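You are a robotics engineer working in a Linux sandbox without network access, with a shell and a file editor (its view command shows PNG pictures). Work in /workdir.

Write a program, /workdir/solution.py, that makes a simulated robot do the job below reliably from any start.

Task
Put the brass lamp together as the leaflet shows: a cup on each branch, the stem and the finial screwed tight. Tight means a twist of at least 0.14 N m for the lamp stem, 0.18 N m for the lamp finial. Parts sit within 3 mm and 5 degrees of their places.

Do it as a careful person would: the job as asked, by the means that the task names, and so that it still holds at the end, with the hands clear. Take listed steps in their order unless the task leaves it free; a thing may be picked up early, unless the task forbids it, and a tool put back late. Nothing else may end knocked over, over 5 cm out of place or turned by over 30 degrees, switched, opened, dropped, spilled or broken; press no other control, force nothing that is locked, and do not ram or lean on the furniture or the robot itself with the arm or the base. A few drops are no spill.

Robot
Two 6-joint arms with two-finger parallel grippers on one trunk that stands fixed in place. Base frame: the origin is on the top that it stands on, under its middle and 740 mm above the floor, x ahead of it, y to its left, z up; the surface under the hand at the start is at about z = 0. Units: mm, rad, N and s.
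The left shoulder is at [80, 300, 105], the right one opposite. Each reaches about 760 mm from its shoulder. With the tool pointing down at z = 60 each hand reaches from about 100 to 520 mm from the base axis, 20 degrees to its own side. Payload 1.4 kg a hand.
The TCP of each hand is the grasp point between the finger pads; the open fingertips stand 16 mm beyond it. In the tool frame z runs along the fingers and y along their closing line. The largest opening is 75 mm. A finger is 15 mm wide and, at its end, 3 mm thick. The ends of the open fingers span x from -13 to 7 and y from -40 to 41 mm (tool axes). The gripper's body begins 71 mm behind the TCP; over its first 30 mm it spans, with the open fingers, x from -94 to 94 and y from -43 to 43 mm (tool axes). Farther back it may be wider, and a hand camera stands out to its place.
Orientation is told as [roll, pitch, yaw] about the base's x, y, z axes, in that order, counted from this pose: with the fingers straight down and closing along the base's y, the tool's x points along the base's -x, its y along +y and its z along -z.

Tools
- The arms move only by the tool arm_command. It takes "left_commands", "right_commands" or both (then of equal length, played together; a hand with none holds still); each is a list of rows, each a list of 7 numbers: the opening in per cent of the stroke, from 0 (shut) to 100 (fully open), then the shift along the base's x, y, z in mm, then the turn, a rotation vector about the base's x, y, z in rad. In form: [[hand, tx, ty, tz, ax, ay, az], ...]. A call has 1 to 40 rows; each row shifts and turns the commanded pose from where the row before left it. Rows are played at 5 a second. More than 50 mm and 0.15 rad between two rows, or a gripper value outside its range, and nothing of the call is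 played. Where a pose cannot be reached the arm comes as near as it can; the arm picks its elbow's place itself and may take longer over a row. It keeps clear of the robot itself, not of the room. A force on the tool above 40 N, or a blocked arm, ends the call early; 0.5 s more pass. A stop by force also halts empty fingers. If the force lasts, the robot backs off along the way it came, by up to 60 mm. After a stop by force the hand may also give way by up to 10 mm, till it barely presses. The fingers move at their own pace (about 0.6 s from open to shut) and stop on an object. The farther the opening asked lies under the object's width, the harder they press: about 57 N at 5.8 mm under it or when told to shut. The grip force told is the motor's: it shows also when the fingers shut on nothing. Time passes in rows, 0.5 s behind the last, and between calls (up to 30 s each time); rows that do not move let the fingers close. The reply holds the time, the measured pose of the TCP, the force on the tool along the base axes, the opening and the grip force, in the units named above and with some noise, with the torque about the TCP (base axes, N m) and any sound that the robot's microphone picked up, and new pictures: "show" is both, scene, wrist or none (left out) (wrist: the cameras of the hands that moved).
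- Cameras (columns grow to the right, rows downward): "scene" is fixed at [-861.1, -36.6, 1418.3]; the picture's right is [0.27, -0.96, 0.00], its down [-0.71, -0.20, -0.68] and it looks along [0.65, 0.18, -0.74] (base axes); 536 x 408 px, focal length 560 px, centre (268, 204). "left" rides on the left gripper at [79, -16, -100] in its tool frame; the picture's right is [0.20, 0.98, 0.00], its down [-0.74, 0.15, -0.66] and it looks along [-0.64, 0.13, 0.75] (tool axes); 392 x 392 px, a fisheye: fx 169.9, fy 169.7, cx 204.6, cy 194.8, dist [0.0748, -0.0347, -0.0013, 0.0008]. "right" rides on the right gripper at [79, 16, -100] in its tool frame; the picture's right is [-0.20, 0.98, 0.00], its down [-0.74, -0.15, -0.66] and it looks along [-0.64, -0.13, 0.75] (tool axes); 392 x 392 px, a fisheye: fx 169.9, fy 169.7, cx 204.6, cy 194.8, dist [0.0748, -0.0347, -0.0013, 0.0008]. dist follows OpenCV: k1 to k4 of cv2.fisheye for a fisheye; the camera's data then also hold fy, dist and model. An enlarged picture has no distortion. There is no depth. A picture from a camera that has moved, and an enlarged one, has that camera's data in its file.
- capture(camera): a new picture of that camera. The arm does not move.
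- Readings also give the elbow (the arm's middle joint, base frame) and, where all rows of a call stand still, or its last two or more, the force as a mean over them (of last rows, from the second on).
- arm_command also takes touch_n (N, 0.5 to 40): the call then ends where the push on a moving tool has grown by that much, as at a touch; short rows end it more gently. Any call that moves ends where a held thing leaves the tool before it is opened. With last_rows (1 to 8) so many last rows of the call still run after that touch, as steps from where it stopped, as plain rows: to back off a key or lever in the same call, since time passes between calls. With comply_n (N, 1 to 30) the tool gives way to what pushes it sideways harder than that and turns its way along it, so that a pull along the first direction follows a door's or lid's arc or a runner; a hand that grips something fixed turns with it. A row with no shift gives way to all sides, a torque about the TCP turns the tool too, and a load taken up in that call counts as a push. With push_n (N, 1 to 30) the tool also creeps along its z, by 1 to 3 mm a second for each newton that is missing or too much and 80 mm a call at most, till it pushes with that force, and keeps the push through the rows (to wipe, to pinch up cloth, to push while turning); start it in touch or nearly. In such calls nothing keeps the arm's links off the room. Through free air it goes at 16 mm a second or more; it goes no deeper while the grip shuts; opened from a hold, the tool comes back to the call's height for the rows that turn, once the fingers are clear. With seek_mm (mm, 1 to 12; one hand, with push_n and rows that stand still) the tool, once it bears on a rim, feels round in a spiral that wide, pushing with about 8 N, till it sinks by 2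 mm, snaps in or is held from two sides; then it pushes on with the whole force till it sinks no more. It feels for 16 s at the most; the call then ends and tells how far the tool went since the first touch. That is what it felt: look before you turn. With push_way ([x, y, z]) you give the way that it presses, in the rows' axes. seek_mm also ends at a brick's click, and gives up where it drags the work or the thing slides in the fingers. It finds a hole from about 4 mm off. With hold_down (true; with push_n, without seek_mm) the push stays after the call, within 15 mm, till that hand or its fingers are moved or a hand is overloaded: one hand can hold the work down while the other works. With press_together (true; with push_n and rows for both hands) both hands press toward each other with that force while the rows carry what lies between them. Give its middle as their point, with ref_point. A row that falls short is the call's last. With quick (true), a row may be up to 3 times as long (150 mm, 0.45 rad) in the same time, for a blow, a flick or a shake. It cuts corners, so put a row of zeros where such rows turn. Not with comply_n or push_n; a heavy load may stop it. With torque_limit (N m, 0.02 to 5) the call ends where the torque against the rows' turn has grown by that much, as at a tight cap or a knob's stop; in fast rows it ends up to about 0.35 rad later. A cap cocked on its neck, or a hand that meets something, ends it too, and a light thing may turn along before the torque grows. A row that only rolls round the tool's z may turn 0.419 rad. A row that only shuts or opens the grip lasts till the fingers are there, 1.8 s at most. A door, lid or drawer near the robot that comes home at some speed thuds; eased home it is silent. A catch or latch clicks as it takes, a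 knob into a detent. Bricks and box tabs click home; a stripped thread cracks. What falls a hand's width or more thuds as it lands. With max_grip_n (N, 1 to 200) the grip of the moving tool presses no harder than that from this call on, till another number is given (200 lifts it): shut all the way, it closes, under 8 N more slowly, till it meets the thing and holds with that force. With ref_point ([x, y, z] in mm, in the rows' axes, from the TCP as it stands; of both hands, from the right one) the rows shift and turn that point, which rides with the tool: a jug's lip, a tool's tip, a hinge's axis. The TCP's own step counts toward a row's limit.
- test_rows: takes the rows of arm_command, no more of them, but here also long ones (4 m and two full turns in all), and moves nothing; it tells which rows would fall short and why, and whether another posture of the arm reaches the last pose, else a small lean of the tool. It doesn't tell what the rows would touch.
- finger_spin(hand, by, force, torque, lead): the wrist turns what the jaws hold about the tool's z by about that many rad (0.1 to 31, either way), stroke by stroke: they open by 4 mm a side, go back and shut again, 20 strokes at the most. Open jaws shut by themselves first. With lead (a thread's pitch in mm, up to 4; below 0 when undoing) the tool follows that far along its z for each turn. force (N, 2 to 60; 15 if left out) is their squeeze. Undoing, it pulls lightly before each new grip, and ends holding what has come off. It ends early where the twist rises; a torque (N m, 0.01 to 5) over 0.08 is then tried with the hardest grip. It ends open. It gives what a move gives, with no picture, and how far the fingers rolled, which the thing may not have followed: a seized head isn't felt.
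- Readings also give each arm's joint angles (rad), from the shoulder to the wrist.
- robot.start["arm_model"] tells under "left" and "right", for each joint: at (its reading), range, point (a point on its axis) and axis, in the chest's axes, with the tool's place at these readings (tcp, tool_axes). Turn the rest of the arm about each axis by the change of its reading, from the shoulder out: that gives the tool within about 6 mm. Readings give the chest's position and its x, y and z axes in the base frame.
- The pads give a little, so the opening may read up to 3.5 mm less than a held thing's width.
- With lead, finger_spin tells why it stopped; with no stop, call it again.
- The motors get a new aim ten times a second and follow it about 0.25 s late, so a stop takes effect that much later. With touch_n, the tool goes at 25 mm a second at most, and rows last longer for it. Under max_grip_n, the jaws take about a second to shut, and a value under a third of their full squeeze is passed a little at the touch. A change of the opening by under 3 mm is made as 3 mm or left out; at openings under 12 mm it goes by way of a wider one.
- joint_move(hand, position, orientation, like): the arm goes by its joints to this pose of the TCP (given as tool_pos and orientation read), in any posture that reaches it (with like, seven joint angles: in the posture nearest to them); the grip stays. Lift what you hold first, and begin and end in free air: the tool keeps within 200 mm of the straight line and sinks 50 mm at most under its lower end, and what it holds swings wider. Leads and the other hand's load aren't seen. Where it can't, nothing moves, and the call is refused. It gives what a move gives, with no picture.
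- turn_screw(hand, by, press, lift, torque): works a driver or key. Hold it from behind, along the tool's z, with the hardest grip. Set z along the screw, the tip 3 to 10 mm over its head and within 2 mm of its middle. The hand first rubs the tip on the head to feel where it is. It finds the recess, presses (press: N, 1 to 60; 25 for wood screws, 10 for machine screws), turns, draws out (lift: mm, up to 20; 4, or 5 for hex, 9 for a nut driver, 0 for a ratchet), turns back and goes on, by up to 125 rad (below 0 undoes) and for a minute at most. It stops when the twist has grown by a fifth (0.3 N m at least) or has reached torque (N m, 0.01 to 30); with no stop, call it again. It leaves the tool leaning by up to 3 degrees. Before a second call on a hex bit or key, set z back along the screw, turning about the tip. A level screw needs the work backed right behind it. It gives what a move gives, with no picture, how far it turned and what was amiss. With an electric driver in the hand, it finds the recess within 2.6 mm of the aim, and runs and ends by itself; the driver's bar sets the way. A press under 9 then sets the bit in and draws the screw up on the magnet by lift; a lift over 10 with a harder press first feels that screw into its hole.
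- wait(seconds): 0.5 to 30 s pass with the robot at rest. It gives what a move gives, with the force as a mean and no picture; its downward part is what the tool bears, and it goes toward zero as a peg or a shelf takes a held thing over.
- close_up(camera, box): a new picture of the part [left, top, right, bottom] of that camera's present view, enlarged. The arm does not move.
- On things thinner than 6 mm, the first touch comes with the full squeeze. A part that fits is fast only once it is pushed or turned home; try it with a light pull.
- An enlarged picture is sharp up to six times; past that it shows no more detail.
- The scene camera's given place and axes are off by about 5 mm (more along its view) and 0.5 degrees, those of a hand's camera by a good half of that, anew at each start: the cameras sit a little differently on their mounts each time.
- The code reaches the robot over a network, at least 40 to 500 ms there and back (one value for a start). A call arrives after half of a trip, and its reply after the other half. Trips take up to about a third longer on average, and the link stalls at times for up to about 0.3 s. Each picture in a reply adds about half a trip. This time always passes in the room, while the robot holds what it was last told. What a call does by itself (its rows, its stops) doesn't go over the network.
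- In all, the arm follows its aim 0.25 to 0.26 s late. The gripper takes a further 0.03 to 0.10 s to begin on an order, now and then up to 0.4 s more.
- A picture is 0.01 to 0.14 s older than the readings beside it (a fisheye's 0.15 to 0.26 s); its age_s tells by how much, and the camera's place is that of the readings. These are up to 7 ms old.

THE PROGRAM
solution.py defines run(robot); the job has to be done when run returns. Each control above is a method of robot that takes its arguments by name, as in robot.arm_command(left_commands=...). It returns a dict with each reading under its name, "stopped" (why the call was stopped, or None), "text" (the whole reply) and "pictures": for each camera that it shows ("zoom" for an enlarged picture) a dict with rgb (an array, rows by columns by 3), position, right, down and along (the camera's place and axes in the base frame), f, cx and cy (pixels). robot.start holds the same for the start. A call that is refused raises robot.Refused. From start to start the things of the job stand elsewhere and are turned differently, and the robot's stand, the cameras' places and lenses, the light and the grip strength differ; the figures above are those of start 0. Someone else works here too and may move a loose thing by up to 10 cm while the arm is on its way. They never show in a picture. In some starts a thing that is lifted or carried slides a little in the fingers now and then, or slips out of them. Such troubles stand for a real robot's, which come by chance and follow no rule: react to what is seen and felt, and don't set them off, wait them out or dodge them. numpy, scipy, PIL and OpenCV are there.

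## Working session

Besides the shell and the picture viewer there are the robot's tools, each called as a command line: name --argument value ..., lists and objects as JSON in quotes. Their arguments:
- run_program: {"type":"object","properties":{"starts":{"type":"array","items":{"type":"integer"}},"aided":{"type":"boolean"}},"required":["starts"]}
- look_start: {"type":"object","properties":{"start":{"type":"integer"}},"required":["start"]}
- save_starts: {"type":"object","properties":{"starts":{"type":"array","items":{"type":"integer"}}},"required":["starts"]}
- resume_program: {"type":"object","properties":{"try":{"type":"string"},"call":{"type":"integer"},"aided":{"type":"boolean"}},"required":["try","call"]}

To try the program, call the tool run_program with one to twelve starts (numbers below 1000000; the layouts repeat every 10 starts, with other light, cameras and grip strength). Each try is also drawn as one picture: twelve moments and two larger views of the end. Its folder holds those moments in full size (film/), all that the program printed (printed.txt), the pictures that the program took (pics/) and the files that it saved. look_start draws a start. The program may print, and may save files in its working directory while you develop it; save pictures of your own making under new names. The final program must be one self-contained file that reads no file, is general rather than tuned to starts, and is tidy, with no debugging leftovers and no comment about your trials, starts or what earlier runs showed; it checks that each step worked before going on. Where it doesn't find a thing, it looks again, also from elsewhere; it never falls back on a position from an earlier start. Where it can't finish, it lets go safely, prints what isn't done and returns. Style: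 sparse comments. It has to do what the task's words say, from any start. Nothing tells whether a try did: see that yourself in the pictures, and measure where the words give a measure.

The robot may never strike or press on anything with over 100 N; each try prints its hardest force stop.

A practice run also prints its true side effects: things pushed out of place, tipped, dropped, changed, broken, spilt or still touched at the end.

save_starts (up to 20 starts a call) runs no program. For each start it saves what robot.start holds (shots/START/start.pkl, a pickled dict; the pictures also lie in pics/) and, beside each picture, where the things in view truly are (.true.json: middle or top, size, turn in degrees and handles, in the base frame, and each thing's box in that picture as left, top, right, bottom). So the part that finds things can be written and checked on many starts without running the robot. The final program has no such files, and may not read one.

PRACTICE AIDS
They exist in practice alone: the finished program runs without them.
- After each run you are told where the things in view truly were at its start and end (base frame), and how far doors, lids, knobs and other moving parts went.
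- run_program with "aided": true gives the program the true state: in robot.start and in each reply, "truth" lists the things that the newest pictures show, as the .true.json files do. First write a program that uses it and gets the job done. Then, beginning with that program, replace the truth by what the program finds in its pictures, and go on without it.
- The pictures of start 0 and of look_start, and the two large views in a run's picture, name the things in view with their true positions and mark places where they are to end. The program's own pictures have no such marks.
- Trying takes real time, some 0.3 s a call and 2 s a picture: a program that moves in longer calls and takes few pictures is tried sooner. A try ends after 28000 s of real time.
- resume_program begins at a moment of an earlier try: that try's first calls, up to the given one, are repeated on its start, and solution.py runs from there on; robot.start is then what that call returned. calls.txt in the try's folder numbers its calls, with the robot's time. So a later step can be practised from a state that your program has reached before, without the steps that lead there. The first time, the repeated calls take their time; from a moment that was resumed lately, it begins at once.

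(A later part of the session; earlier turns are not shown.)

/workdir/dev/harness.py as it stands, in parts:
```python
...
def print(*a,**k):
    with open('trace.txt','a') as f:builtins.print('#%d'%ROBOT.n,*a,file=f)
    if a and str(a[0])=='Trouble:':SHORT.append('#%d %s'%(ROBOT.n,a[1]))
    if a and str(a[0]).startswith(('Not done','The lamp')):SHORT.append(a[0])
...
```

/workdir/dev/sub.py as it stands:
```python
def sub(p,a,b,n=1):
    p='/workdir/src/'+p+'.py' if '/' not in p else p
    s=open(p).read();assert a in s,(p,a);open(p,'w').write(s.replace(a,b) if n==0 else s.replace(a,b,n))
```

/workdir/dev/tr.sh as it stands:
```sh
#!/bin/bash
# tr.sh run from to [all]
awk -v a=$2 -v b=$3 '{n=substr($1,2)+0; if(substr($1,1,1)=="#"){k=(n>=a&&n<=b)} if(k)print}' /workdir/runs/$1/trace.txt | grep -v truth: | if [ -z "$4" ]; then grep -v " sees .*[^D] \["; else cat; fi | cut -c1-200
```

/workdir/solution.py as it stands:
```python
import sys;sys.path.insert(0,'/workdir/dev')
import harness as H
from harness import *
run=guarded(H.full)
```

run_program --starts '[57,60,62,63,65,66]' --aided true

```text
start 57: the program ran to its end; ended at 1747 s after 1107 calls; force stops 0; side effects: none; picture: runs/036_start57/film.png
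truly, at the start (base frame, mm): lamp foot middle [339.0, 156.0, 60.0], turned -135.0 degrees; lamp branch middle [565.0, 420.0, 33.0], turned -157.0 degrees; oil cup middle [297.0, 270.0, 16.0], turned -46.0 degrees; lamp branch middle [306.0, 468.0, 21.0], turned 16.0 degrees; oil cup middle [109.0, -62.0, 16.0], turned -65.0 degrees; lamp branch middle [707.0, 249.0, 21.0], turned -53.0 degrees; oil cup middle [124.0, 173.0, 16.0], turned 162.0 degrees; lamp branch middle [210.0, 234.0, 21.0], turned 98.0 degrees; oil cup middle [397.0, 1.0, 16.0], turned -178.0 degrees; lamp branch middle [563.0, 190.0, 21.0], turned 98.0 degrees; drip dish middle [288.0, -65.0, 5.0], turned 128.0 degrees; ball spacer middle [479.0, 132.0, 11.0], turned -94.0 degrees; oil bowl middle [308.0, -226.0, 11.0], turned 46.0 degrees; lamp stem middle [586.0, 306.0, 14.0], turned 11.0 degrees; lamp finial middle [445.0, 217.0, 13.0], turned 102.0 degrees; branch holder middle [488.0, 389.0, 13.0], turned -135.0 degrees
truly, at the end (base frame, mm): lamp foot middle [339.0, 156.0, 60.0], turned -135.0 degrees; lamp branch middle [277.0, 188.0, 112.0], turned 153.0 degrees; oil cup middle [388.0, 60.0, 138.0], turned -88.0 degrees; lamp branch middle [371.0, 93.0, 112.0], turned -63.0 degrees; oil cup middle [357.0, 261.0, 138.0], turned 6.0 degrees; lamp branch middle [409.0, 166.0, 112.0], turned 9.0 degrees; oil cup middle [244.0, 206.0, 138.0], turned 154.0 degrees; lamp branch middle [351.0, 225.0, 112.0], turned 81.0 degrees; oil cup middle [263.0, 79.0, 138.0], turned -179.0 degrees; lamp branch middle [289.0, 106.0, 112.0], turned -135.0 degrees; oil cup middle [446.0, 172.0, 138.0], turned 8.0 degrees; drip dish middle [339.0, 156.0, 189.0], turned 154.0 degrees; ball spacer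 middle [340.0, 155.0, 205.0], turned 14.0 degrees; oil bowl middle [340.0, 156.0, 227.0], turned 83.0 degrees; lamp stem middle [339.0, 156.0, 179.0], turned 166.0 degrees; lamp finial middle [339.0, 156.0, 267.0], turned 29.0 degrees
calls 1107 time 1746 real 1266 cpu 98; #285 stopped in row 5 (left hand): the held thing left the tool; the commanded pose is now the measured one; #757 stopped in row 6 (left hand): the held thing left the tool; the commanded pose is now the measured one; The lamp is assembled.

start 60: the program ran to its end; ended at 1727 s after 1160 calls; force stops 0; side effects: none; picture: runs/036_start60/film.png
truly, at the start (base frame, mm): lamp foot middle [308.0, 136.0, 60.0], turned -49.0 degrees; lamp branch middle [548.0, 587.0, 21.0], turned 178.0 degrees; oil cup middle [133.0, 213.0, 16.0], turned 168.0 degrees; lamp branch middle [466.0, 520.0, 21.0], turned 7.0 degrees; oil cup middle [82.0, 129.0, 16.0], turned 149.0 degrees; lamp branch middle [743.0, 301.0, 21.0], turned -32.0 degrees; oil cup middle [1.0, 158.0, 16.0], turned 125.0 degrees; lamp branch middle [493.0, 162.0, 21.0], turned 145.0 degrees; oil cup middle [268.0, 323.0, 16.0], turned 103.0 degrees; lamp branch middle [406.0, 261.0, 21.0], turned -14.0 degrees; oil cup middle [216.0, 4.0, 16.0], turned 156.0 degrees; drip dish middle [253.0, -74.0, 5.0], turned -59.0 degrees; ball spacer middle [619.0, 288.0, 11.0], turned -93.0 degrees; oil bowl middle [100.0, -123.0, 11.0], turned 107.0 degrees; lamp stem middle [326.0, -46.0, 15.0], turned -147.0 degrees; branch holder middle [488.0, 389.0, 13.0], turned -135.0 degrees
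truly, at the end (base frame, mm): lamp foot middle [308.0, 136.0, 60.0], turned -49.0 degrees; lamp branch middle [302.0, 206.0, 112.0], turned 95.0 degrees; oil cup middle [378.0, 54.0, 138.0], turned 145.0 degrees; lamp branch middle [271.0, 76.0, 112.0], turned -121.0 degrees; oil cup middle [203.0, 161.0, 138.0], turned 160.0 degrees; lamp branch middle [353.0, 83.0, 112.0], turned -49.0 degrees; oil cup middle [299.0, 244.0, 138.0], turned -164.0 degrees; lamp branch middle [239.0, 152.0, 112.0], turned 167.0 degrees; oil cup middle [253.0, 44.0, 138.0], turned 33.0 degrees; lamp branch middle [373.0, 163.0, 112.0], turned 23.0 degrees; oil cup middle [407.0, 177.0, 138.0], turned 133.0 degrees; drip dish middle [308.0, 135.0, 189.0], turned -36.0 degrees; ball spacer middle [308.0, 135.0, 205.0], turned -137.0 degrees; oil bowl middle [308.0, 135.0, 227.0], turned 172.0 degrees; lamp stem middle [308.0, 136.0, 179.0], turned 136.0 degrees; lamp finial middle [308.0, 136.0, 267.0], turned -82.0 degrees
calls 1160 time 1726 real 1224 cpu 110; #252 stopped in row 5 (left hand): the held thing left the tool; the commanded pose is now the measured one; The lamp is assembled.

start 62: the program ran to its end; ended at 1545 s after 1051 calls; force stops 0; side effects: none; picture: runs/036_start62/film.png
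truly, at the start (base frame, mm): lamp foot middle [389.0, 156.0, 60.0], turned -137.0 degrees; lamp branch middle [796.0, 356.0, 21.0], turned 41.0 degrees; oil cup middle [230.0, 98.0, 16.0], turned 23.0 degrees; lamp branch middle [333.0, 360.0, 21.0], turned 20.0 degrees; oil cup middle [179.0, 227.0, 16.0], turned -7.0 degrees; lamp branch middle [576.0, 158.0, 21.0], turned 150.0 degrees; oil cup middle [181.0, -152.0, 16.0], turned -161.0 degrees; lamp branch middle [663.0, 507.0, 21.0], turned -67.0 degrees; oil cup middle [432.0, 15.0, 16.0], turned 38.0 degrees; lamp branch middle [446.0, 287.0, 21.0], turned 113.0 degrees; oil cup middle [286.0, 257.0, 16.0], turned 97.0 degrees; drip dish middle [295.0, -29.0, 5.0], turned 180.0 degrees; ball spacer middle [406.0, 488.0, 11.0], turned -175.0 degrees; oil bowl middle [266.0, -239.0, 11.0], turned 81.0 degrees; lamp stem middle [690.0, 349.0, 14.0], turned -113.0 degrees; lamp finial middle [806.0, 266.0, 13.0], turned -18.0 degrees
truly, at the end (base frame, mm): lamp foot middle [389.0, 156.0, 60.0], turned -138.0 degrees; lamp branch middle [459.0, 164.0, 112.0], turned 6.0 degrees; oil cup middle [496.0, 169.0, 138.0], turned 28.0 degrees; lamp branch middle [403.0, 225.0, 112.0], turned 78.0 degrees; oil cup middle [410.0, 262.0, 138.0], turned -25.0 degrees; lamp branch middle [328.0, 191.0, 112.0], turned 150.0 degrees; oil cup middle [310.0, 83.0, 138.0], turned -130.0 degrees; lamp branch middle [419.0, 92.0, 112.0], turned -66.0 degrees; oil cup middle [296.0, 208.0, 138.0], turned -64.0 degrees; lamp branch middle [337.0, 109.0, 112.0], turned -138.0 degrees; oil cup middle [434.0, 58.0, 138.0], turned 125.0 degrees; drip dish middle [390.0, 156.0, 189.0], turned -156.0 degrees; ball spacer middle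 [390.0, 155.0, 205.0], turned 124.0 degrees; oil bowl middle [390.0, 156.0, 227.0], turned 137.0 degrees; lamp stem middle [389.0, 156.0, 179.0], turned 151.0 degrees; lamp finial middle [389.0, 156.0, 267.0], turned -22.0 degrees
calls 1051 time 1545 real 1175 cpu 98; #696 the spacer has moved; #705 the spacer is not where it was; The lamp is assembled.

start 63: the program ran to its end; ended at 1427 s after 1073 calls; force stops 0; side effects: none; picture: runs/036_start63/film.png
truly, at the start (base frame, mm): lamp foot middle [437.0, 208.0, 60.0], turned 131.0 degrees; lamp branch middle [435.0, 518.0, 21.0], turned -107.0 degrees; oil cup middle [127.0, 80.0, 16.0], turned -47.0 degrees; lamp branch middle [772.0, 394.0, 21.0], turned 146.0 degrees; oil cup middle [429.0, 6.0, 16.0], turned 128.0 degrees; lamp branch middle [740.0, 250.0, 21.0], turned 91.0 degrees; oil cup middle [30.0, 126.0, 16.0], turned 13.0 degrees; lamp branch middle [332.0, 267.0, 21.0], turned -144.0 degrees; oil cup middle [183.0, 136.0, 16.0], turned 63.0 degrees; lamp branch middle [595.0, 280.0, 9.0], turned -167.0 degrees; oil cup middle [239.0, 94.0, 16.0], turned -44.0 degrees; drip dish middle [127.0, -117.0, 5.0], turned -103.0 degrees; ball spacer middle [386.0, 370.0, 11.0], turned -149.0 degrees; oil bowl middle [258.0, -171.0, 11.0], turned 148.0 degrees; lamp stem middle [337.0, 135.0, 14.0], turned -45.0 degrees; lamp finial middle [586.0, 121.0, 13.0], turned -58.0 degrees
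truly, at the end (base frame, mm): lamp foot middle [437.0, 208.0, 60.0], turned 131.0 degrees; lamp branch middle [391.0, 261.0, 112.0], turned 131.0 degrees; oil cup middle [367.0, 289.0, 138.0], turned 33.0 degrees; lamp branch middle [372.0, 180.0, 112.0], turned -157.0 degrees; oil cup middle [493.0, 301.0, 138.0], turned 172.0 degrees; lamp branch middle [473.0, 269.0, 112.0], turned 59.0 degrees; oil cup middle [447.0, 101.0, 138.0], turned 58.0 degrees; lamp branch middle [443.0, 138.0, 112.0], turned -85.0 degrees; oil cup middle [339.0, 166.0, 138.0], turned 76.0 degrees; lamp branch middle [506.0, 192.0, 112.0], turned -13.0 degrees; oil cup middle [542.0, 185.0, 138.0], turned -10.0 degrees; drip dish middle [437.0, 208.0, 189.0], turned -38.0 degrees; ball spacer middle [438.0, 208.0, 205.0], turned -176.0 degrees; oil bowl middle [438.0, 209.0, 227.0], turned -158.0 degrees; lamp stem middle [437.0, 208.0, 179.0], turned 160.0 degrees; lamp finial middle [437.0, 208.0, 267.0], turned 83.0 degrees
calls 1073 time 1426 real 1135 cpu 97; #334 stopped in row 5 (left hand): the held thing left the tool; the commanded pose is now the measured one; The lamp is assembled.

start 65: the program ran to its end; ended at 1632 s after 1251 calls; force stops 0; side effects: none; picture: runs/036_start65/film.png
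truly, at the start (base frame, mm): lamp foot middle [382.0, 190.0, 60.0], turned -138.0 degrees; lamp branch middle [703.0, 477.0, 21.0], turned -128.0 degrees; oil cup middle [486.0, 56.0, 16.0], turned -71.0 degrees; lamp branch middle [320.0, 344.0, 21.0], turned -33.0 degrees; oil cup middle [295.0, 3.0, 16.0], turned 52.0 degrees; lamp branch middle [494.0, 243.0, 21.0], turned -40.0 degrees; oil cup middle [110.0, 133.0, 16.0], turned 123.0 degrees; lamp branch middle [530.0, 455.0, 34.0], turned -109.0 degrees; oil cup middle [249.0, 269.0, 16.0], turned 35.0 degrees; lamp branch middle [620.0, 373.0, 21.0], turned -134.0 degrees; oil cup middle [122.0, -66.0, 16.0], turned 128.0 degrees; drip dish middle [250.0, 142.0, 5.0], turned -140.0 degrees; ball spacer middle [557.0, 130.0, 11.0], turned -76.0 degrees; oil bowl middle [177.0, 35.0, 11.0], turned 36.0 degrees; lamp stem middle [419.0, 493.0, 14.0], turned 5.0 degrees; lamp finial middle [800.0, 355.0, 13.0], turned -137.0 degrees
truly, at the end (base frame, mm): lamp foot middle [380.0, 190.0, 60.0], turned -139.0 degrees; lamp branch middle [327.0, 144.0, 112.0], turned -139.0 degrees; oil cup middle [289.0, 247.0, 138.0], turned -77.0 degrees; lamp branch middle [397.0, 259.0, 112.0], turned 77.0 degrees; oil cup middle [488.0, 199.0, 138.0], turned 99.0 degrees; lamp branch middle [451.0, 196.0, 112.0], turned 5.0 degrees; oil cup middle [300.0, 120.0, 138.0], turned 120.0 degrees; lamp branch middle [408.0, 125.0, 112.0], turned -67.0 degrees; oil cup middle [406.0, 295.0, 138.0], turned 77.0 degrees; lamp branch middle [321.0, 227.0, 112.0], turned 149.0 degrees; oil cup middle [422.0, 91.0, 138.0], turned -102.0 degrees; drip dish middle [381.0, 190.0, 189.0], turned -151.0 degrees; ball spacer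 middle [381.0, 190.0, 205.0], turned -119.0 degrees; oil bowl middle [381.0, 190.0, 227.0], turned 75.0 degrees; lamp stem middle [380.0, 190.0, 179.0], turned 172.0 degrees; lamp finial middle [380.0, 190.0, 267.0], turned -154.0 degrees
calls 1251 time 1631 real 1261 cpu 125; #211 the branch has moved; #268 stopped in row 6 (left hand): the held thing left the tool; the commanded pose is now the measured one; #328 missed the branch; #475 the cup is not where it was; #970 stopped in row 12 (left hand): the held thing left the tool; the commanded pose is now the measured one; The lamp is assembled.

start 66: the program ran to its end; ended at 1249 s after 1054 calls; force stops 0; side effects: none; picture: runs/036_start66/film.png
truly, at the start (base frame, mm): lamp foot middle [330.0, 50.0, 60.0], turned -90.0 degrees; lamp branch middle [240.0, 342.0, 29.0], turned 172.0 degrees; oil cup middle [144.0, -121.0, 16.0], turned -124.0 degrees; lamp branch middle [137.0, 202.0, 21.0], turned -143.0 degrees; oil cup middle [169.0, 40.0, 16.0], turned 6.0 degrees; lamp branch middle [447.0, 286.0, 21.0], turned 63.0 degrees; oil cup middle [428.0, -344.0, 16.0], turned 90.0 degrees; lamp branch middle [231.0, 150.0, 21.0], turned 90.0 degrees; oil cup middle [369.0, -140.0, 16.0], turned -160.0 degrees; lamp branch middle [484.0, 5.0, 21.0], turned 133.0 degrees; oil cup middle [306.0, -223.0, 16.0], turned -156.0 degrees; drip dish middle [463.0, 93.0, 5.0], turned -134.0 degrees; ball spacer middle [473.0, 411.0, 11.0], turned 76.0 degrees; oil bowl middle [537.0, -231.0, 11.0], turned -99.0 degrees; lamp stem middle [304.0, 486.0, 14.0], turned 135.0 degrees; lamp finial middle [455.0, 179.0, 13.0], turned 93.0 degrees
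truly, at the end (base frame, mm): lamp foot middle [330.0, 50.0, 60.0], turned -90.0 degrees; lamp branch middle [289.0, 107.0, 112.0], turned 126.0 degrees; oil cup middle [267.0, 137.0, 138.0], turned -89.0 degrees; lamp branch middle [397.0, 28.0, 112.0], turned -18.0 degrees; oil cup middle [227.0, 17.0, 138.0], turned -27.0 degrees; lamp branch middle [329.0, -20.0, 112.0], turned -90.0 degrees; oil cup middle [330.0, -57.0, 138.0], turned 127.0 degrees; lamp branch middle [372.0, 107.0, 112.0], turned 54.0 degrees; oil cup middle [432.0, 16.0, 138.0], turned -150.0 degrees; lamp branch middle [263.0, 28.0, 112.0], turned -162.0 degrees; oil cup middle [394.0, 136.0, 138.0], turned -113.0 degrees; drip dish middle [330.0, 50.0, 189.0], turned -102.0 degrees; ball spacer middle [330.0, 49.0, 205.0], turned 8.0 degrees; oil bowl middle [331.0, 50.0, 227.0], turned -64.0 degrees; lamp stem middle [330.0, 50.0, 179.0], turned 144.0 degrees; lamp finial middle [330.0, 50.0, 267.0], turned 20.0 degrees
calls 1054 time 1249 real 1003 cpu 86; The lamp is assembled.
```

```bash
cd /workdir; for s in 57 60 62 63 65 66; do echo == $s; for k in stem finial; do grep " twist .* $k " runs/036_start$s/trace.txt | sed 's/\[[^]]*\]//' | awk -v k=$k '{printf "%s/%s ", $4, (k=="stem")? $9 : $NF} END {print ""}' | cut -c1-700; done; done
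```

```text
== 57
0.12/173.0 0.2/170.0 0.18/166.0 0.57/166.0 0.68/166.0 0.11/166.0 0.13/166.0 0.16/166.0 0.11/166.0 0.16/166.0 0.16/166.0 0.07/166.0 0.11/166.0 0.11/166.0 0.1/166.0 0.18/166.0 0.21/166.0 0.25/166.0 0.23/166.0 0.26/166.0 0.27/166.0 0.21/166.0 
0.11/48.0 0.13/44.0 0.16/41.0 0.11/37.0 0.16/37.0 0.16/37.0 0.07/37.0 0.11/36.0 0.11/36.0 0.1/36.0 0.18/36.0 0.21/35.0 0.25/32.0 0.23/31.0 0.26/30.0 0.27/30.0 0.21/29.0 
== 60
0.16/142.0 0.17/139.0 0.51/136.0 0.55/136.0 0.12/136.0 0.15/136.0 0.14/136.0 0.21/136.0 0.19/136.0 0.28/136.0 0.22/136.0 0.28/136.0 0.24/136.0 0.25/136.0 0.3/136.0 
0.12/-60.0 0.15/-63.0 0.14/-66.0 0.21/-69.0 0.19/-72.0 0.28/-75.0 0.22/-78.0 0.28/-80.0 0.24/-81.0 0.25/-82.0 0.3/-82.0 
== 62
0.21/158.0 0.16/158.0 0.11/158.0 0.15/157.0 0.25/153.0 0.35/151.0 0.39/151.0 0.15/151.0 0.1/151.0 0.12/151.0 0.17/151.0 0.16/151.0 0.25/151.0 0.23/151.0 0.27/151.0 0.27/151.0 0.32/151.0 
0.15/-1.0 0.1/-4.0 0.12/-6.0 0.17/-9.0 0.16/-12.0 0.25/-15.0 0.23/-18.0 0.27/-20.0 0.27/-22.0 0.32/-22.0 
== 63
0.18/166.0 0.12/163.0 0.5/160.0 0.5/160.0 0.13/160.0 0.12/160.0 0.12/160.0 0.19/160.0 0.16/160.0 0.2/160.0 0.6/160.0 0.29/160.0 0.29/160.0 
0.13/103.0 0.12/100.0 0.12/97.0 0.19/94.0 0.16/92.0 0.2/89.0 0.6/86.0 0.29/85.0 0.29/83.0 
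== 65
0.23/177.0 0.52/174.0 0.53/174.0 0.13/174.0 0.05/174.0 0.2/174.0 0.1/174.0 0.16/174.0 0.15/174.0 0.18/174.0 0.17/174.0 0.16/174.0 0.15/174.0 0.09/174.0 0.09/173.0 0.1/173.0 0.17/173.0 0.24/173.0 0.31/173.0 0.28/173.0 0.21/173.0 0.24/172.0 0.31/172.0 
0.13/-131.0 0.05/-134.0 0.2/-138.0 0.1/-141.0 0.16/-143.0 0.15/-144.0 0.18/-145.0 0.17/-148.0 0.16/-150.0 0.15/-150.0 0.09/-150.0 0.09/-150.0 0.1/-150.0 0.17/-150.0 0.24/-151.0 0.31/-151.0 0.28/-151.0 0.21/-152.0 0.24/-153.0 0.31/-154.0 
== 66
0.17/151.0 0.15/147.0 0.36/144.0 0.44/144.0 0.08/144.0 0.09/144.0 0.14/144.0 0.08/144.0 0.15/144.0 0.18/144.0 0.23/144.0 0.21/144.0 0.24/144.0 0.31/144.0 0.44/144.0 0.32/144.0 
0.08/45.0 0.09/42.0 0.14/41.0 0.08/38.0 0.15/35.0 0.18/32.0 0.23/30.0 0.21/27.0 0.24/24.0 0.31/21.0 0.44/21.0 0.32/20.0 
```

```bash
cd /workdir/dev; ./tr.sh 036_start62 680 730 all | cut -c1-170; echo; ./tr.sh 036_start65 195 345 all | cut -c1-170 | grep -v " sees .* q0.[5-9].* s[0-2]"
```

```text
#680 lined up [ 0.23 64.71  0.  ]
#681 lowered 59.1 0 [ 1.35 56.58  0.  ] [ 1.94 -0.59  0.72] [ 0.01 -0.01  0.02]
#682 lowered 55.1 0 [ 0.88 53.39  0.01] [ 1.98 -0.8   0.38] [-0.02  0.02  0.  ]
#683 lowered 50.1 0 [ 0.84 48.17  0.01] [ 2.33 -0.82  0.62] [ 0.03 -0.01  0.  ]
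#684 lowered 39.1 0 [ 1.25 38.22  0.  ] [ 1.57 -0.49  0.31] [0.02 0.01 0.01]
#685 lowered 26.1 0 [ 0.23 24.6   0.01] [ 1.99 -0.75  0.3 ] [-0.01  0.    0.02]
#686 lowered 13.100000000000001 0 [ 0.79 11.76  0.  ] [ 2.2  -0.73  0.06] [0.01 0.03 0.01]
#687 lowered 0 0 [ 1.54 -0.11  0.  ] [ 1.21 -0.86  2.77] [ 0.09  0.03 -0.02]
#690  [324] left sees dish q0.61 n326 s1.4  [ 1.1 -0.1 -0. ] [ 0.1  0.  -0. ]
#690 placed dish True [ 0.42 -0.11  0.  ]
#691  [325] scene sees dish q0.72 n266 s1.6  [ 3.7 -7.5 -6.2] [ 0.1 -0.   0. ]
#692 --- checkpoint 692 t=973 cpu=80
#692 scores [[18.0]]
#692 carry left spacer [404. 487.   5.] to [389. 158. 194.] True 17.5 35.8
#695  [326] left sees spacer q0.27 n82 s1.1 BAD [-2.8 -0.8  2.9] [-0.5 -0.1 -0.1]
#696  [327] left sees spacer q0.45 n83 s2.4  [-3.3 -0.8  7.9] [-3.9 14.  -0.1]
#696 Trouble: the spacer has moved
#698 --- checkpoint 698 t=983 cpu=81
#698 scores [[18.0]]
#698 carry left spacer [405. 493.   6.] to [389. 158. 194.] True 17.9 35.8
#701  [328] left sees spacer q0.32 n87 s1.8 BAD [0.1 1.  0.5] [-0.3  0.2 -0.2]
#702  [329] left sees spacer q0.37 n87 s1.1 BAD [-1.5  0.6 -0.3] [-3.7  6.6  0. ]
#703  [330] scene sees spacer q0.39 n50 s0.7 BAD [ 0.2  1.8 -2.6] [ 0.6 -0.6  0. ]
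#704  [331] left sees spacer q0.40 n89 s1.4 BAD [-3.6  0.2 -1.7] [-6.2 11.4  0. ]
#705  [332] scene sees spacer q0.39 n48 s0.6 BAD [-0.3  1.6 -2.5] [-1.9  0.  -0. ]
#705 Trouble: the spacer is not where it was
#707 --- checkpoint 707 t=990 cpu=82
#709  [333] identify 404.0 490.0 12.0 spacer0 1.05(q0.74 s1.03) finial0 0.51(q0.32 s0.85) finial0 0.47(q0.29 s0.85)
#709  [334] left sees spacer q0.74 n89 s0.7  [ 0. -0.  1.] [0.1 0.  0. ]
#710 --- checkpoint 710 t=990 cpu=82
#710 scores [[22.0]]
#710 carry left spacer [404. 490.  11.] to [389. 158. 194.] True 21.6 35.8
#713  [335] left sees spacer q0.77 n88 s1.1  [ 1.  -0.6  0.7] [ 0.1 -0.2 -0. ]
#715  [336] left sees spacer q0.80 n84 s0.4  [-0.1  0.   0.1] [ 0.  -0.1 -0. ]
#717  [337] left sees spacer q0.81 n85 s3.7  [-0.5  0.9 -0.2] [-0.1 -0.   0. ]
#717  [338] left sees spacer q0.81 n85 s1.0  [-0.5  0.9 -0.2] [-0.1  0.   0.1]
#719  [339] left sees spacer q0.82 n84 s0.6  [ 0.2  0.2 -0.1] [-0.1  0.   0. ]
#721 gripped 35.8 34.9 57.0
#723  [340] left sees spacer q0.81 n77 s0.3  [-0.2 -0.3  0.1] [-0.   0.3  0. ]
#723 in hand [-0.16 -0.25  0.06  0.    0.28  0.  ] 34.9 [ 3.2  1.  -1.8]
#726  [341] left sees spacer q0.76 n76 s0.5  [ 0.   0.1 -0.2] [ 0.1  0.1 -0. ]
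#727  [342] left sees stem q0.70 n180 s1.9  [-1.2 -0.9 -0.2] [ 0.1  0.1 -0.1]
#728  [343] scene sees stem q0.65 n202 s0.9  [-0.3  4.1  3.3] [ 0.1  0.1 -0. ]

#199 lined up [ 0.39 21.72  0.  ]
#200 lowered 16 0 [ 0.27 14.32  0.  ] [1.2  0.   0.56] [-0.01  0.09 -0.01]
#201 lowered 12 0 [ 0.9  10.61  0.  ] [0.79 0.01 0.39] [ 0.    0.06 -0.01]
#202 lowered 7 0 [0.71 4.42 0.  ] [ 2.73 -0.78  0.6 ] [0.   0.08 0.01]
#203 lowered 0 0 [ 1.3  -0.69  0.  ] [ 1.53 -0.48  4.45] [-0.02  0.11 -0.02]
#206 placed branch True [ 0.61 -0.81  0.02]
#208 --- checkpoint 208 t=264 cpu=42
#208 scores [[-30.0, 19.0, -30.0], [21.0, 25.0, 27.0], [16.0, 26.0, 22.0]]
#208 carry left branch [531. 458.  27.] to [398. 170.  87.] True 21.9 22.0
#211 Trouble: the branch has moved
#213 --- checkpoint 213 t=272 cpu=42
#213 scores [[-30.0, 19.0, -30.0], [21.0, 25.0, 27.0], [15.0, 27.0, 22.0]]
#213 carry left branch [532. 462.  33.] to [398. 170.  87.] True 22.3 22.0
#225 gripped 22.0 20.7 53.7
#227 in hand [ 0.16 -0.27 -0.61 -0.11 -0.11  0.14] 20.7 [-3.4 -0.9 -2.1]
#230  [119] left sees branch q0.75 n326 s3.4  [ 1.6  3.3 -3.2] [ 3.5 -2.2 -0.5]
#244 lined up [ 0.6  20.97  0.01]
#245 lowered 16 0 [ 0.08 16.13  0.  ] [ 1.68 -1.56  1.05] [0.06 0.03 0.02]
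#246 lowered 12 0 [ 0.51 11.5   0.  ] [ 3.03 -1.81  0.79] [-0.02  0.04  0.04]
#247 lowered 7 0 [0.37 7.1  0.01] [ 3.07 -1.96  0.57] [-0.01  0.04  0.02]
#248 lowered 0 0 [ 0.49 -0.65  0.  ] [ 1.09 -0.68  1.35] [-0.01  0.01  0.04]
#251 placed branch True [ 0.36 -0.09  0.03]
#253 --- checkpoint 253 t=312 cpu=45
#253 scores [[-30.0, 19.0], [21.0, 25.0]]
#253 carry left branch [323. 350.  21.] to [392. 226.  87.] True 21.3 22.0
#264 gripped 22.0 20.7 52.9
#266 in hand [-0.47 -0.18  0.29 -0.18  0.45  0.1 ] 20.7 [-1.1 -0.6 -1.1]
#268    stopped: stopped in row 6 (left hand): the held thing left the tool; the commanded pose is now the measured one
#268 Trouble: stopped in row 6 (left hand): the held thing left the tool; the commanded pose is now the measured one
#271 --- checkpoint 271 t=335 cpu=46
#273  [137] identify 419.0 363.0 13.0 branch1 0.87(q0.65 s1.00)
#274 --- checkpoint 274 t=335 cpu=47
#274 scores [[-30.0, 19.0], [-30.0, 12.0]]
#274 carry left branch [706. 485.  21.] to [364. 177.  87.] True 19.0 22.0
#281  [141] left sees branch q0.75 n348 s7.9  [1.3 2.3 0.4] [-0.1  0.1 -0.1]
#285 gripped 22.0 20.7 53.1
#287 in hand [ 0.39  0.02  0.42 -0.03  0.09 -0.53] 20.7 [-4.8 -1.6 -1.7]
#296  [151] left sees foot q0.68 n324 s3.2  [-0.1  0.5  1. ] [-0.2 -0.  -0. ]
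#302 lined up [ 0.16 22.09  0.  ]
#303 lowered 16 0 [ 0.68 15.38  0.  ] [ 1.19 -0.84  0.33] [ 0.03  0.05 -0.05]
#304 lowered 12 0 [ 0.54 11.12  0.  ] [ 0.92 -1.08  0.9 ] [ 0.04  0.06 -0.04]
#305 lowered 7 0 [0.79 5.68 0.  ] [-0.1  -0.05  0.85] [ 0.    0.04 -0.02]
#306 lowered 0 0 [ 0.44 -0.2   0.  ] [-0.5  -0.55  2.57] [ 0.09 -0.02  0.04]
#309 placed branch True [0.43 0.03 0.02]
#311 --- checkpoint 311 t=376 cpu=49
#311 scores [[-30]]
#311 carry left branch [419. 363.  13.] to [ 216. -123.    3.] False 13.0 7.3
#326 gripped 7.3 16.3 53.8
#328 Trouble: missed the branch
#330 --- checkpoint 330 t=404 cpu=52
#330 scores [[-30]]
#330 carry left branch [418. 363.  13.] to [ 304. -157.    3.] False 7.6 22.0
#342 gripped 22.0 20.7 53.6
#344 in hand [-0.9  -0.57  1.41 -1.15  1.01  0.21] 20.7 [ 0.4  0.3 -1.6]
```

```bash
cd /workdir/dev; grep -h "sound\|hear\|crack" ../runs/036_start*/trace.txt | cut -c1-120 | sed 's/^#[0-9]* *//' | sort | uniq -c | sort -rn | head; PYTHONPATH=. python - <<'EOF'
from sub import sub
sub('j_handle','''    twists = np.sort(twists)
    need = TIGHT[kind] + max(.1 - .002 * (twists > .08).sum(), .02)
    return len(twists) > 2 and twists[-3] > need or len(twists) > 1 and twists[-2] > need + .1
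''','''    twists = np.array(twists)
    need = TIGHT[kind] + max(.1 - .002 * (twists > .08).sum(), .02)
    return any((twists > need + excess).sum() >= count for excess, count in ((0, 3), (.1, 2), (.4 - need / 2, 1)))
''')
EOF
cat build.py; python build.py; wc -l ../solution.py; grep -n "trace" ../solution.py; cd /tmp && python -c "
import importlib.util,time
t=time.time()
s=importlib.util.spec_from_file_location('s','/workdir/solution.py');m=importlib.util.module_from_spec(s);s.loader.exec_module(m);print('ok',time.time()-t)"; python -m pyflakes /workdir/solution.py 2>&1 | head
```

```text
      1 heard: thud
import glob,re,sys
parts=[open(f).read().strip('\n') for f in sorted(glob.glob('/workdir/src/[a-z]_*.py'))]
text='\n\n\n'.join(parts)+'\n'
text=re.sub(r'^ *trace\(.*\n','',text,flags=re.M)
compile(text,'solution','exec')
out=sys.argv[1] if len(sys.argv)>1 else '/workdir/solution.py'
open(out,'w').write(text);print(len(text.split('\n')),'lines ->',out)
2504 lines -> /workdir/solution.py
2503 ../solution.py
ok 2.3760080337524414
python3.13: No module named pyflakes
```

```bash
cd /workdir/dev; PYTHONPATH=. python - <<'EOF'
from sub import sub
sub('j_handle','''    return any((twists > need + excess).sum() >= count for excess, count in ((0, 3), (.1, 2), (.4 - need / 2, 1)))
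''','''    return (twists > need).sum() > 2 or (twists > need + .1).sum() > 1
''')
EOF
python build.py; cp ../solution.py built_1.py
```

```text
2504 lines -> /workdir/solution.py
```

run_program --starts '[101,104,108,109,112,115]'

```text
start 101: the program ran to its end; ended at 1695 s after 1081 calls; force stops 0; side effects: none; picture: runs/037_start101/film.png
truly, at the start (base frame, mm): lamp foot middle [394.0, 198.0, 60.0], turned 35.0 degrees; lamp branch middle [422.0, 603.0, 21.0], turned 58.0 degrees; oil cup middle [-80.0, 120.0, 16.0], turned -152.0 degrees; lamp branch middle [532.0, 228.0, 21.0], turned 132.0 degrees; oil cup middle [207.0, 312.0, 16.0], turned 102.0 degrees; lamp branch middle [293.0, 430.0, 21.0], turned -180.0 degrees; oil cup middle [84.0, -128.0, 16.0], turned 40.0 degrees; lamp branch middle [497.0, 686.0, 21.0], turned -22.0 degrees; oil cup middle [223.0, 172.0, 16.0], turned 141.0 degrees; lamp branch middle [690.0, 283.0, 21.0], turned -50.0 degrees; oil cup middle [76.0, 159.0, 16.0], turned 65.0 degrees; drip dish middle [146.0, 224.0, 5.0], turned -121.0 degrees; ball spacer middle [351.0, 328.0, 11.0], turned -4.0 degrees; oil bowl middle [255.0, -11.0, 11.0], turned -112.0 degrees; lamp stem middle [431.0, 76.0, 14.0], turned 42.0 degrees; lamp finial middle [674.0, 535.0, 13.0], turned -148.0 degrees
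truly, at the end (base frame, mm): lamp foot middle [395.0, 197.0, 60.0], turned 35.0 degrees; lamp branch middle [452.0, 238.0, 112.0], turned 35.0 degrees; oil cup middle [288.0, 200.0, 138.0], turned -46.0 degrees; lamp branch middle [324.0, 199.0, 112.0], turned 179.0 degrees; oil cup middle [364.0, 301.0, 138.0], turned 59.0 degrees; lamp branch middle [375.0, 265.0, 112.0], turned 107.0 degrees; oil cup middle [481.0, 134.0, 138.0], turned 114.0 degrees; lamp branch middle [372.0, 131.0, 112.0], turned -109.0 degrees; oil cup middle [483.0, 259.0, 138.0], turned 130.0 degrees; lamp branch middle [451.0, 155.0, 112.0], turned -37.0 degrees; oil cup middle [360.0, 96.0, 138.0], turned -24.0 degrees; drip dish middle [394.0, 198.0, 189.0], turned -112.0 degrees; ball spacer middle [395.0, 197.0, 205.0], turned 38.0 degrees; oil bowl middle [395.0, 198.0, 227.0], turned -75.0 degrees; lamp stem middle [395.0, 197.0, 179.0], turned 134.0 degrees; lamp finial middle [395.0, 197.0, 267.0], turned 66.0 degrees
The lamp is assembled.

start 104: the program ran to its end; ended at 1555 s after 1113 calls; force stops 0; side effects: none; picture: runs/037_start104/film.png
truly, at the start (base frame, mm): lamp foot middle [410.0, 156.0, 60.0], turned -135.0 degrees; lamp branch middle [761.0, 364.0, 21.0], turned 141.0 degrees; oil cup middle [268.0, 168.0, 16.0], turned -120.0 degrees; lamp branch middle [662.0, 557.0, 21.0], turned 123.0 degrees; oil cup middle [200.0, -144.0, 16.0], turned -149.0 degrees; lamp branch middle [519.0, 485.0, 21.0], turned -35.0 degrees; oil cup middle [207.0, 235.0, 16.0], turned -72.0 degrees; lamp branch middle [564.0, 154.0, 21.0], turned -42.0 degrees; oil cup middle [490.0, 37.0, 16.0], turned -65.0 degrees; lamp branch middle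 [252.0, 334.0, 21.0], turned -14.0 degrees; oil cup middle [251.0, -1.0, 16.0], turned 158.0 degrees; drip dish middle [338.0, 256.0, 5.0], turned -28.0 degrees; ball spacer middle [420.0, 487.0, 11.0], turned 59.0 degrees; oil bowl middle [321.0, -226.0, 11.0], turned 125.0 degrees; lamp stem middle [482.0, 243.0, 16.0], turned 113.0 degrees; lamp finial middle [663.0, 269.0, 13.0], turned 142.0 degrees
truly, at the end (base frame, mm): lamp foot middle [410.0, 156.0, 60.0], turned -135.0 degrees; lamp branch middle [442.0, 93.0, 112.0], turned -63.0 degrees; oil cup middle [459.0, 60.0, 138.0], turned -127.0 degrees; lamp branch middle [421.0, 225.0, 112.0], turned 81.0 degrees; oil cup middle [315.0, 205.0, 138.0], turned -107.0 degrees; lamp branch middle [479.0, 167.0, 112.0], turned 9.0 degrees; oil cup middle [335.0, 80.0, 138.0], turned -89.0 degrees; lamp branch middle [360.0, 106.0, 112.0], turned -135.0 degrees; oil cup middle [427.0, 262.0, 138.0], turned -37.0 degrees; lamp branch middle [347.0, 188.0, 112.0], turned 153.0 degrees; oil cup middle [516.0, 172.0, 138.0], turned -163.0 degrees; drip dish middle [410.0, 156.0, 189.0], turned 41.0 degrees; ball spacer middle [410.0, 155.0, 205.0], turned -40.0 degrees; oil bowl middle [411.0, 156.0, 227.0], turned 167.0 degrees; lamp stem middle [410.0, 156.0, 179.0], turned -51.0 degrees; lamp finial middle [410.0, 156.0, 267.0], turned 66.0 degrees
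Trouble: lost the spacer
The lamp is assembled.

start 108: the program ran to its end; ended at 565 s after 507 calls; force stops 0; side effects: none; picture: runs/037_start108/film.png
truly, at the start (base frame, mm): lamp foot middle [344.0, 216.0, 60.0], turned 137.0 degrees; lamp branch middle [652.0, 345.0, 21.0], turned 66.0 degrees; oil cup middle [192.0, 261.0, 16.0], turned -113.0 degrees; lamp branch middle [373.0, 353.0, 21.0], turned 132.0 degrees; oil cup middle [-34.0, 148.0, 16.0], turned -26.0 degrees; lamp branch middle [449.0, 302.0, 21.0], turned 39.0 degrees; oil cup middle [140.0, -12.0, 16.0], turned 55.0 degrees; lamp branch middle [615.0, 607.0, 21.0], turned -64.0 degrees; oil cup middle [162.0, 131.0, 16.0], turned 170.0 degrees; lamp branch middle [180.0, 377.0, 21.0], turned 114.0 degrees; oil cup middle [197.0, -104.0, 16.0], turned -78.0 degrees; drip dish middle [518.0, 270.0, 5.0], turned 71.0 degrees; ball spacer middle [281.0, 307.0, 11.0], turned -102.0 degrees; oil bowl middle [276.0, 57.0, 11.0], turned 51.0 degrees; lamp stem middle [386.0, 38.0, 14.0], turned -122.0 degrees; lamp finial middle [274.0, 435.0, 13.0], turned -2.0 degrees
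truly, at the end (base frame, mm): lamp foot middle [344.0, 216.0, 60.0], turned 137.0 degrees; lamp branch middle [374.0, 280.0, 112.0], turned 65.0 degrees; oil cup middle [120.0, 298.0, 16.0], turned 113.0 degrees; lamp branch middle [293.0, 264.0, 112.0], turned 137.0 degrees; oil cup middle [250.0, 164.0, 138.0], turned 26.0 degrees; lamp branch middle [414.0, 208.0, 112.0], turned -7.0 degrees; oil cup middle [365.0, 111.0, 138.0], turned 96.0 degrees; lamp branch middle [358.0, 147.0, 112.0], turned -79.0 degrees; oil cup middle [266.0, 290.0, 138.0], turned -95.0 degrees; lamp branch middle [283.0, 182.0, 112.0], turned -151.0 degrees; oil cup middle [451.0, 204.0, 138.0], turned -20.0 degrees; drip dish middle [518.0, 270.0, 5.0], turned 71.0 degrees; ball spacer middle [281.0, 307.0, 11.0], turned -102.0 degrees; oil bowl middle [276.0, 57.0, 11.0], turned 51.0 degrees; lamp stem middle [386.0, 38.0, 14.0], turned -122.0 degrees; lamp finial middle [274.0, 435.0, 13.0], turned -2.0 degrees
Trouble: the branch has moved
Trouble: stopped in row 5 (left hand): the held thing left the tool; the commanded pose is now the measured one
Trouble: stopped in row 8 (left hand): the held thing left the tool; the commanded pose is now the measured one
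Trouble: the cup is out of reach
Trouble: the cup is out of reach
Trouble: the cup is out of reach
Trouble: the cup is out of reach
Trouble: the cup is out of reach
Trouble: the cup is out of reach
Trouble: the cup is out of reach
Trouble: the cup is out of reach
Trouble: the cup is out of reach
Trouble: the cup is out of reach
Not done: 1 x cup not fitted, 1 x stem not fitted, 1 x dish not fitted, 1 x spacer not fitted, 1 x bowl not fitted, 1 x finial not fitted.

start 109: the program ran to its end; ended at 1474 s after 1101 calls; force stops 0; side effects: none; picture: runs/037_start109/film.png
truly, at the start (base frame, mm): lamp foot middle [365.0, 209.0, 60.0], turned 38.0 degrees; lamp branch middle [599.0, 278.0, 21.0], turned 52.0 degrees; oil cup middle [398.0, 79.0, 16.0], turned -53.0 degrees; lamp branch middle [648.0, 492.0, 21.0], turned 140.0 degrees; oil cup middle [22.0, -115.0, 16.0], turned 21.0 degrees; lamp branch middle [306.0, 396.0, 21.0], turned -46.0 degrees; oil cup middle [106.0, -25.0, 16.0], turned -73.0 degrees; lamp branch middle [212.0, 341.0, 21.0], turned -41.0 degrees; oil cup middle [219.0, -12.0, 16.0], turned 123.0 degrees; lamp branch middle [713.0, 387.0, 21.0], turned 32.0 degrees; oil cup middle [-11.0, 129.0, 16.0], turned -47.0 degrees; drip dish middle [530.0, 165.0, 5.0], turned 82.0 degrees; ball spacer middle [340.0, 12.0, 11.0], turned 65.0 degrees; oil bowl middle [295.0, -229.0, 11.0], turned -124.0 degrees; lamp stem middle [214.0, 208.0, 14.0], turned 144.0 degrees; lamp finial middle [624.0, 208.0, 13.0], turned 129.0 degrees
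truly, at the end (base frame, mm): lamp foot middle [365.0, 209.0, 60.0], turned 38.0 degrees; lamp branch middle [420.0, 253.0, 112.0], turned 38.0 degrees; oil cup middle [258.0, 205.0, 138.0], turned -171.0 degrees; lamp branch middle [340.0, 275.0, 112.0], turned 110.0 degrees; oil cup middle [336.0, 106.0, 138.0], turned 32.0 degrees; lamp branch middle [294.0, 206.0, 112.0], turned -178.0 degrees; oil cup middle [453.0, 149.0, 138.0], turned 80.0 degrees; lamp branch middle [345.0, 142.0, 112.0], turned -106.0 degrees; oil cup middle [450.0, 275.0, 138.0], turned 175.0 degrees; lamp branch middle [423.0, 170.0, 112.0], turned -34.0 degrees; oil cup middle [328.0, 310.0, 138.0], turned 52.0 degrees; drip dish middle [364.0, 209.0, 189.0], turned 140.0 degrees; ball spacer middle [365.0, 209.0, 205.0], turned 92.0 degrees; oil bowl middle [365.0, 209.0, 227.0], turned -87.0 degrees; lamp stem middle [365.0, 209.0, 179.0], turned -174.0 degrees; lamp finial middle [365.0, 209.0, 267.0], turned 33.0 degrees
The lamp is assembled.

start 112: the program ran to its end; ended at 509 s after 383 calls; force stops 0; side effects: none; picture: runs/037_start112/film.png
truly, at the start (base frame, mm): lamp foot middle [389.0, 156.0, 60.0], turned -137.0 degrees; lamp branch middle [796.0, 356.0, 21.0], turned 41.0 degrees; oil cup middle [230.0, 98.0, 16.0], turned 23.0 degrees; lamp branch middle [333.0, 360.0, 21.0], turned 20.0 degrees; oil cup middle [179.0, 227.0, 16.0], turned -7.0 degrees; lamp branch middle [576.0, 158.0, 21.0], turned 150.0 degrees; oil cup middle [181.0, -152.0, 16.0], turned -161.0 degrees; lamp branch middle [663.0, 507.0, 21.0], turned -67.0 degrees; oil cup middle [432.0, 15.0, 16.0], turned 38.0 degrees; lamp branch middle [446.0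, 287.0, 21.0], turned 113.0 degrees; oil cup middle [286.0, 257.0, 16.0], turned 97.0 degrees; drip dish middle [295.0, -29.0, 5.0], turned 180.0 degrees; ball spacer middle [406.0, 488.0, 11.0], turned -175.0 degrees; oil bowl middle [266.0, -239.0, 11.0], turned 81.0 degrees; lamp stem middle [690.0, 349.0, 14.0], turned -113.0 degrees; lamp finial middle [806.0, 266.0, 13.0], turned -18.0 degrees
truly, at the end (base frame, mm): lamp foot middle [389.0, 156.0, 60.0], turned -137.0 degrees; lamp branch middle [796.0, 356.0, 21.0], turned 41.0 degrees; oil cup middle [230.0, 98.0, 16.0], turned 23.0 degrees; lamp branch middle [459.0, 164.0, 112.0], turned 7.0 degrees; oil cup middle [179.0, 227.0, 16.0], turned -7.0 degrees; lamp branch middle [404.0, 225.0, 112.0], turned 79.0 degrees; oil cup middle [181.0, -152.0, 16.0], turned -161.0 degrees; lamp branch middle [419.0, 92.0, 112.0], turned -65.0 degrees; oil cup middle [432.0, 15.0, 16.0], turned 38.0 degrees; lamp branch middle [328.0, 191.0, 112.0], turned 151.0 degrees; oil cup middle [286.0, 257.0, 16.0], turned 97.0 degrees; drip dish middle [295.0, -29.0, 5.0], turned 180.0 degrees; ball spacer middle [406.0, 488.0, 11.0], turned -175.0 degrees; oil bowl middle [266.0, -239.0, 11.0], turned 81.0 degrees; lamp stem middle [690.0, 349.0, 14.0], turned -113.0 degrees; lamp finial middle [733.0, 278.0, 12.0], turned -2.0 degrees
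Trouble: the branch has moved
Trouble: the branch has moved
Trouble: the branch has moved
Trouble: the branch has moved
Trouble: no place for the branch
Trouble: no place for the branch
Trouble: no place for the branch
Trouble: no place for the branch
Trouble: no place for the branch
Trouble: no place for the branch
Trouble: no place for the branch
Trouble: no place for the branch
Trouble: no place for the branch
Trouble: no place for the branch
Not done: 1 x branch not fitted, 5 x cup not fitted, 1 x stem not fitted, 1 x dish not fitted, 1 x spacer not fitted, 1 x bowl not fitted, 1 x finial not fitted.

start 115: the program ran to its end; ended at 2015 s after 1197 calls; force stops 0; side effects: none; picture: runs/037_start115/film.png
truly, at the start (base frame, mm): lamp foot middle [382.0, 190.0, 60.0], turned -138.0 degrees; lamp branch middle [703.0, 477.0, 21.0], turned -128.0 degrees; oil cup middle [486.0, 56.0, 16.0], turned -71.0 degrees; lamp branch middle [320.0, 344.0, 21.0], turned -33.0 degrees; oil cup middle [295.0, 3.0, 16.0], turned 52.0 degrees; lamp branch middle [494.0, 243.0, 21.0], turned -40.0 degrees; oil cup middle [110.0, 133.0, 16.0], turned 123.0 degrees; lamp branch middle [530.0, 455.0, 34.0], turned -109.0 degrees; oil cup middle [249.0, 269.0, 16.0], turned 35.0 degrees; lamp branch middle [620.0, 373.0, 21.0], turned -134.0 degrees; oil cup middle [122.0, -66.0, 16.0], turned 128.0 degrees; drip dish middle [250.0, 142.0, 5.0], turned -140.0 degrees; ball spacer middle [557.0, 130.0, 11.0], turned -76.0 degrees; oil bowl middle [177.0, 35.0, 11.0], turned 36.0 degrees; lamp stem middle [419.0, 493.0, 14.0], turned 5.0 degrees; lamp finial middle [800.0, 355.0, 13.0], turned -137.0 degrees
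truly, at the end (base frame, mm): lamp foot middle [382.0, 190.0, 60.0], turned -138.0 degrees; lamp branch middle [330.0, 143.0, 112.0], turned -138.0 degrees; oil cup middle [289.0, 244.0, 138.0], turned -115.0 degrees; lamp branch middle [397.0, 259.0, 112.0], turned 78.0 degrees; oil cup middle [433.0, 290.0, 16.0], turned -5.0 degrees; lamp branch middle [452.0, 198.0, 112.0], turned 6.0 degrees; oil cup middle [303.0, 119.0, 138.0], turned 129.0 degrees; lamp branch middle [411.0, 126.0, 112.0], turned -66.0 degrees; oil cup middle [489.0, 202.0, 138.0], turned 79.0 degrees; lamp branch middle [321.0, 225.0, 112.0], turned 150.0 degrees; oil cup middle [426.0, 93.0, 138.0], turned 167.0 degrees; drip dish middle [383.0, 191.0, 189.0], turned -119.0 degrees; ball spacer middle [383.0, 191.0, 205.0], turned 70.0 degrees; oil bowl middle [383.0, 190.0, 227.0], turned 89.0 degrees; lamp stem middle [382.0, 190.0, 179.0], turned -83.0 degrees; lamp finial middle [382.0, 190.0, 267.0], turned 165.0 degrees
Trouble: the finial is out of reach
Trouble: the stem has moved
Trouble: out of reach
Trouble: stopped in row 6 (left hand): the held thing left the tool; the commanded pose is now the measured one
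The lamp is assembled.
```

```bash
cd /workdir; ls runs/037_start115 runs/037_start115/film; ls runs/037_start115/pics | wc -l;  ls runs/037_start115/pics | tail -8; tail -5 runs/037_start115/calls.txt
```

```text
runs/037_start115:
calls.txt
film
film.png
pics
printed.txt
solution.py

runs/037_start115/film:
00_0s.png
01_91s.png
02_296s.png
03_427s.png
04_686s.png
05_888s.png
06_1033s.png
07_1266s.png
08_1475s.png
09_1591s.png
10_2008s.png
11_2015s.png
976
993_zoom.json
993_zoom.png
997_zoom.json
997_zoom.png
998_zoom.json
998_zoom.png
999_scene.json
999_scene.png
1193 2007.5 s arm_command
1194 2007.9 s capture
1195 2008.9 s test_rows
1196 2014.2 s arm_command
1197 2014.5 s capture
```

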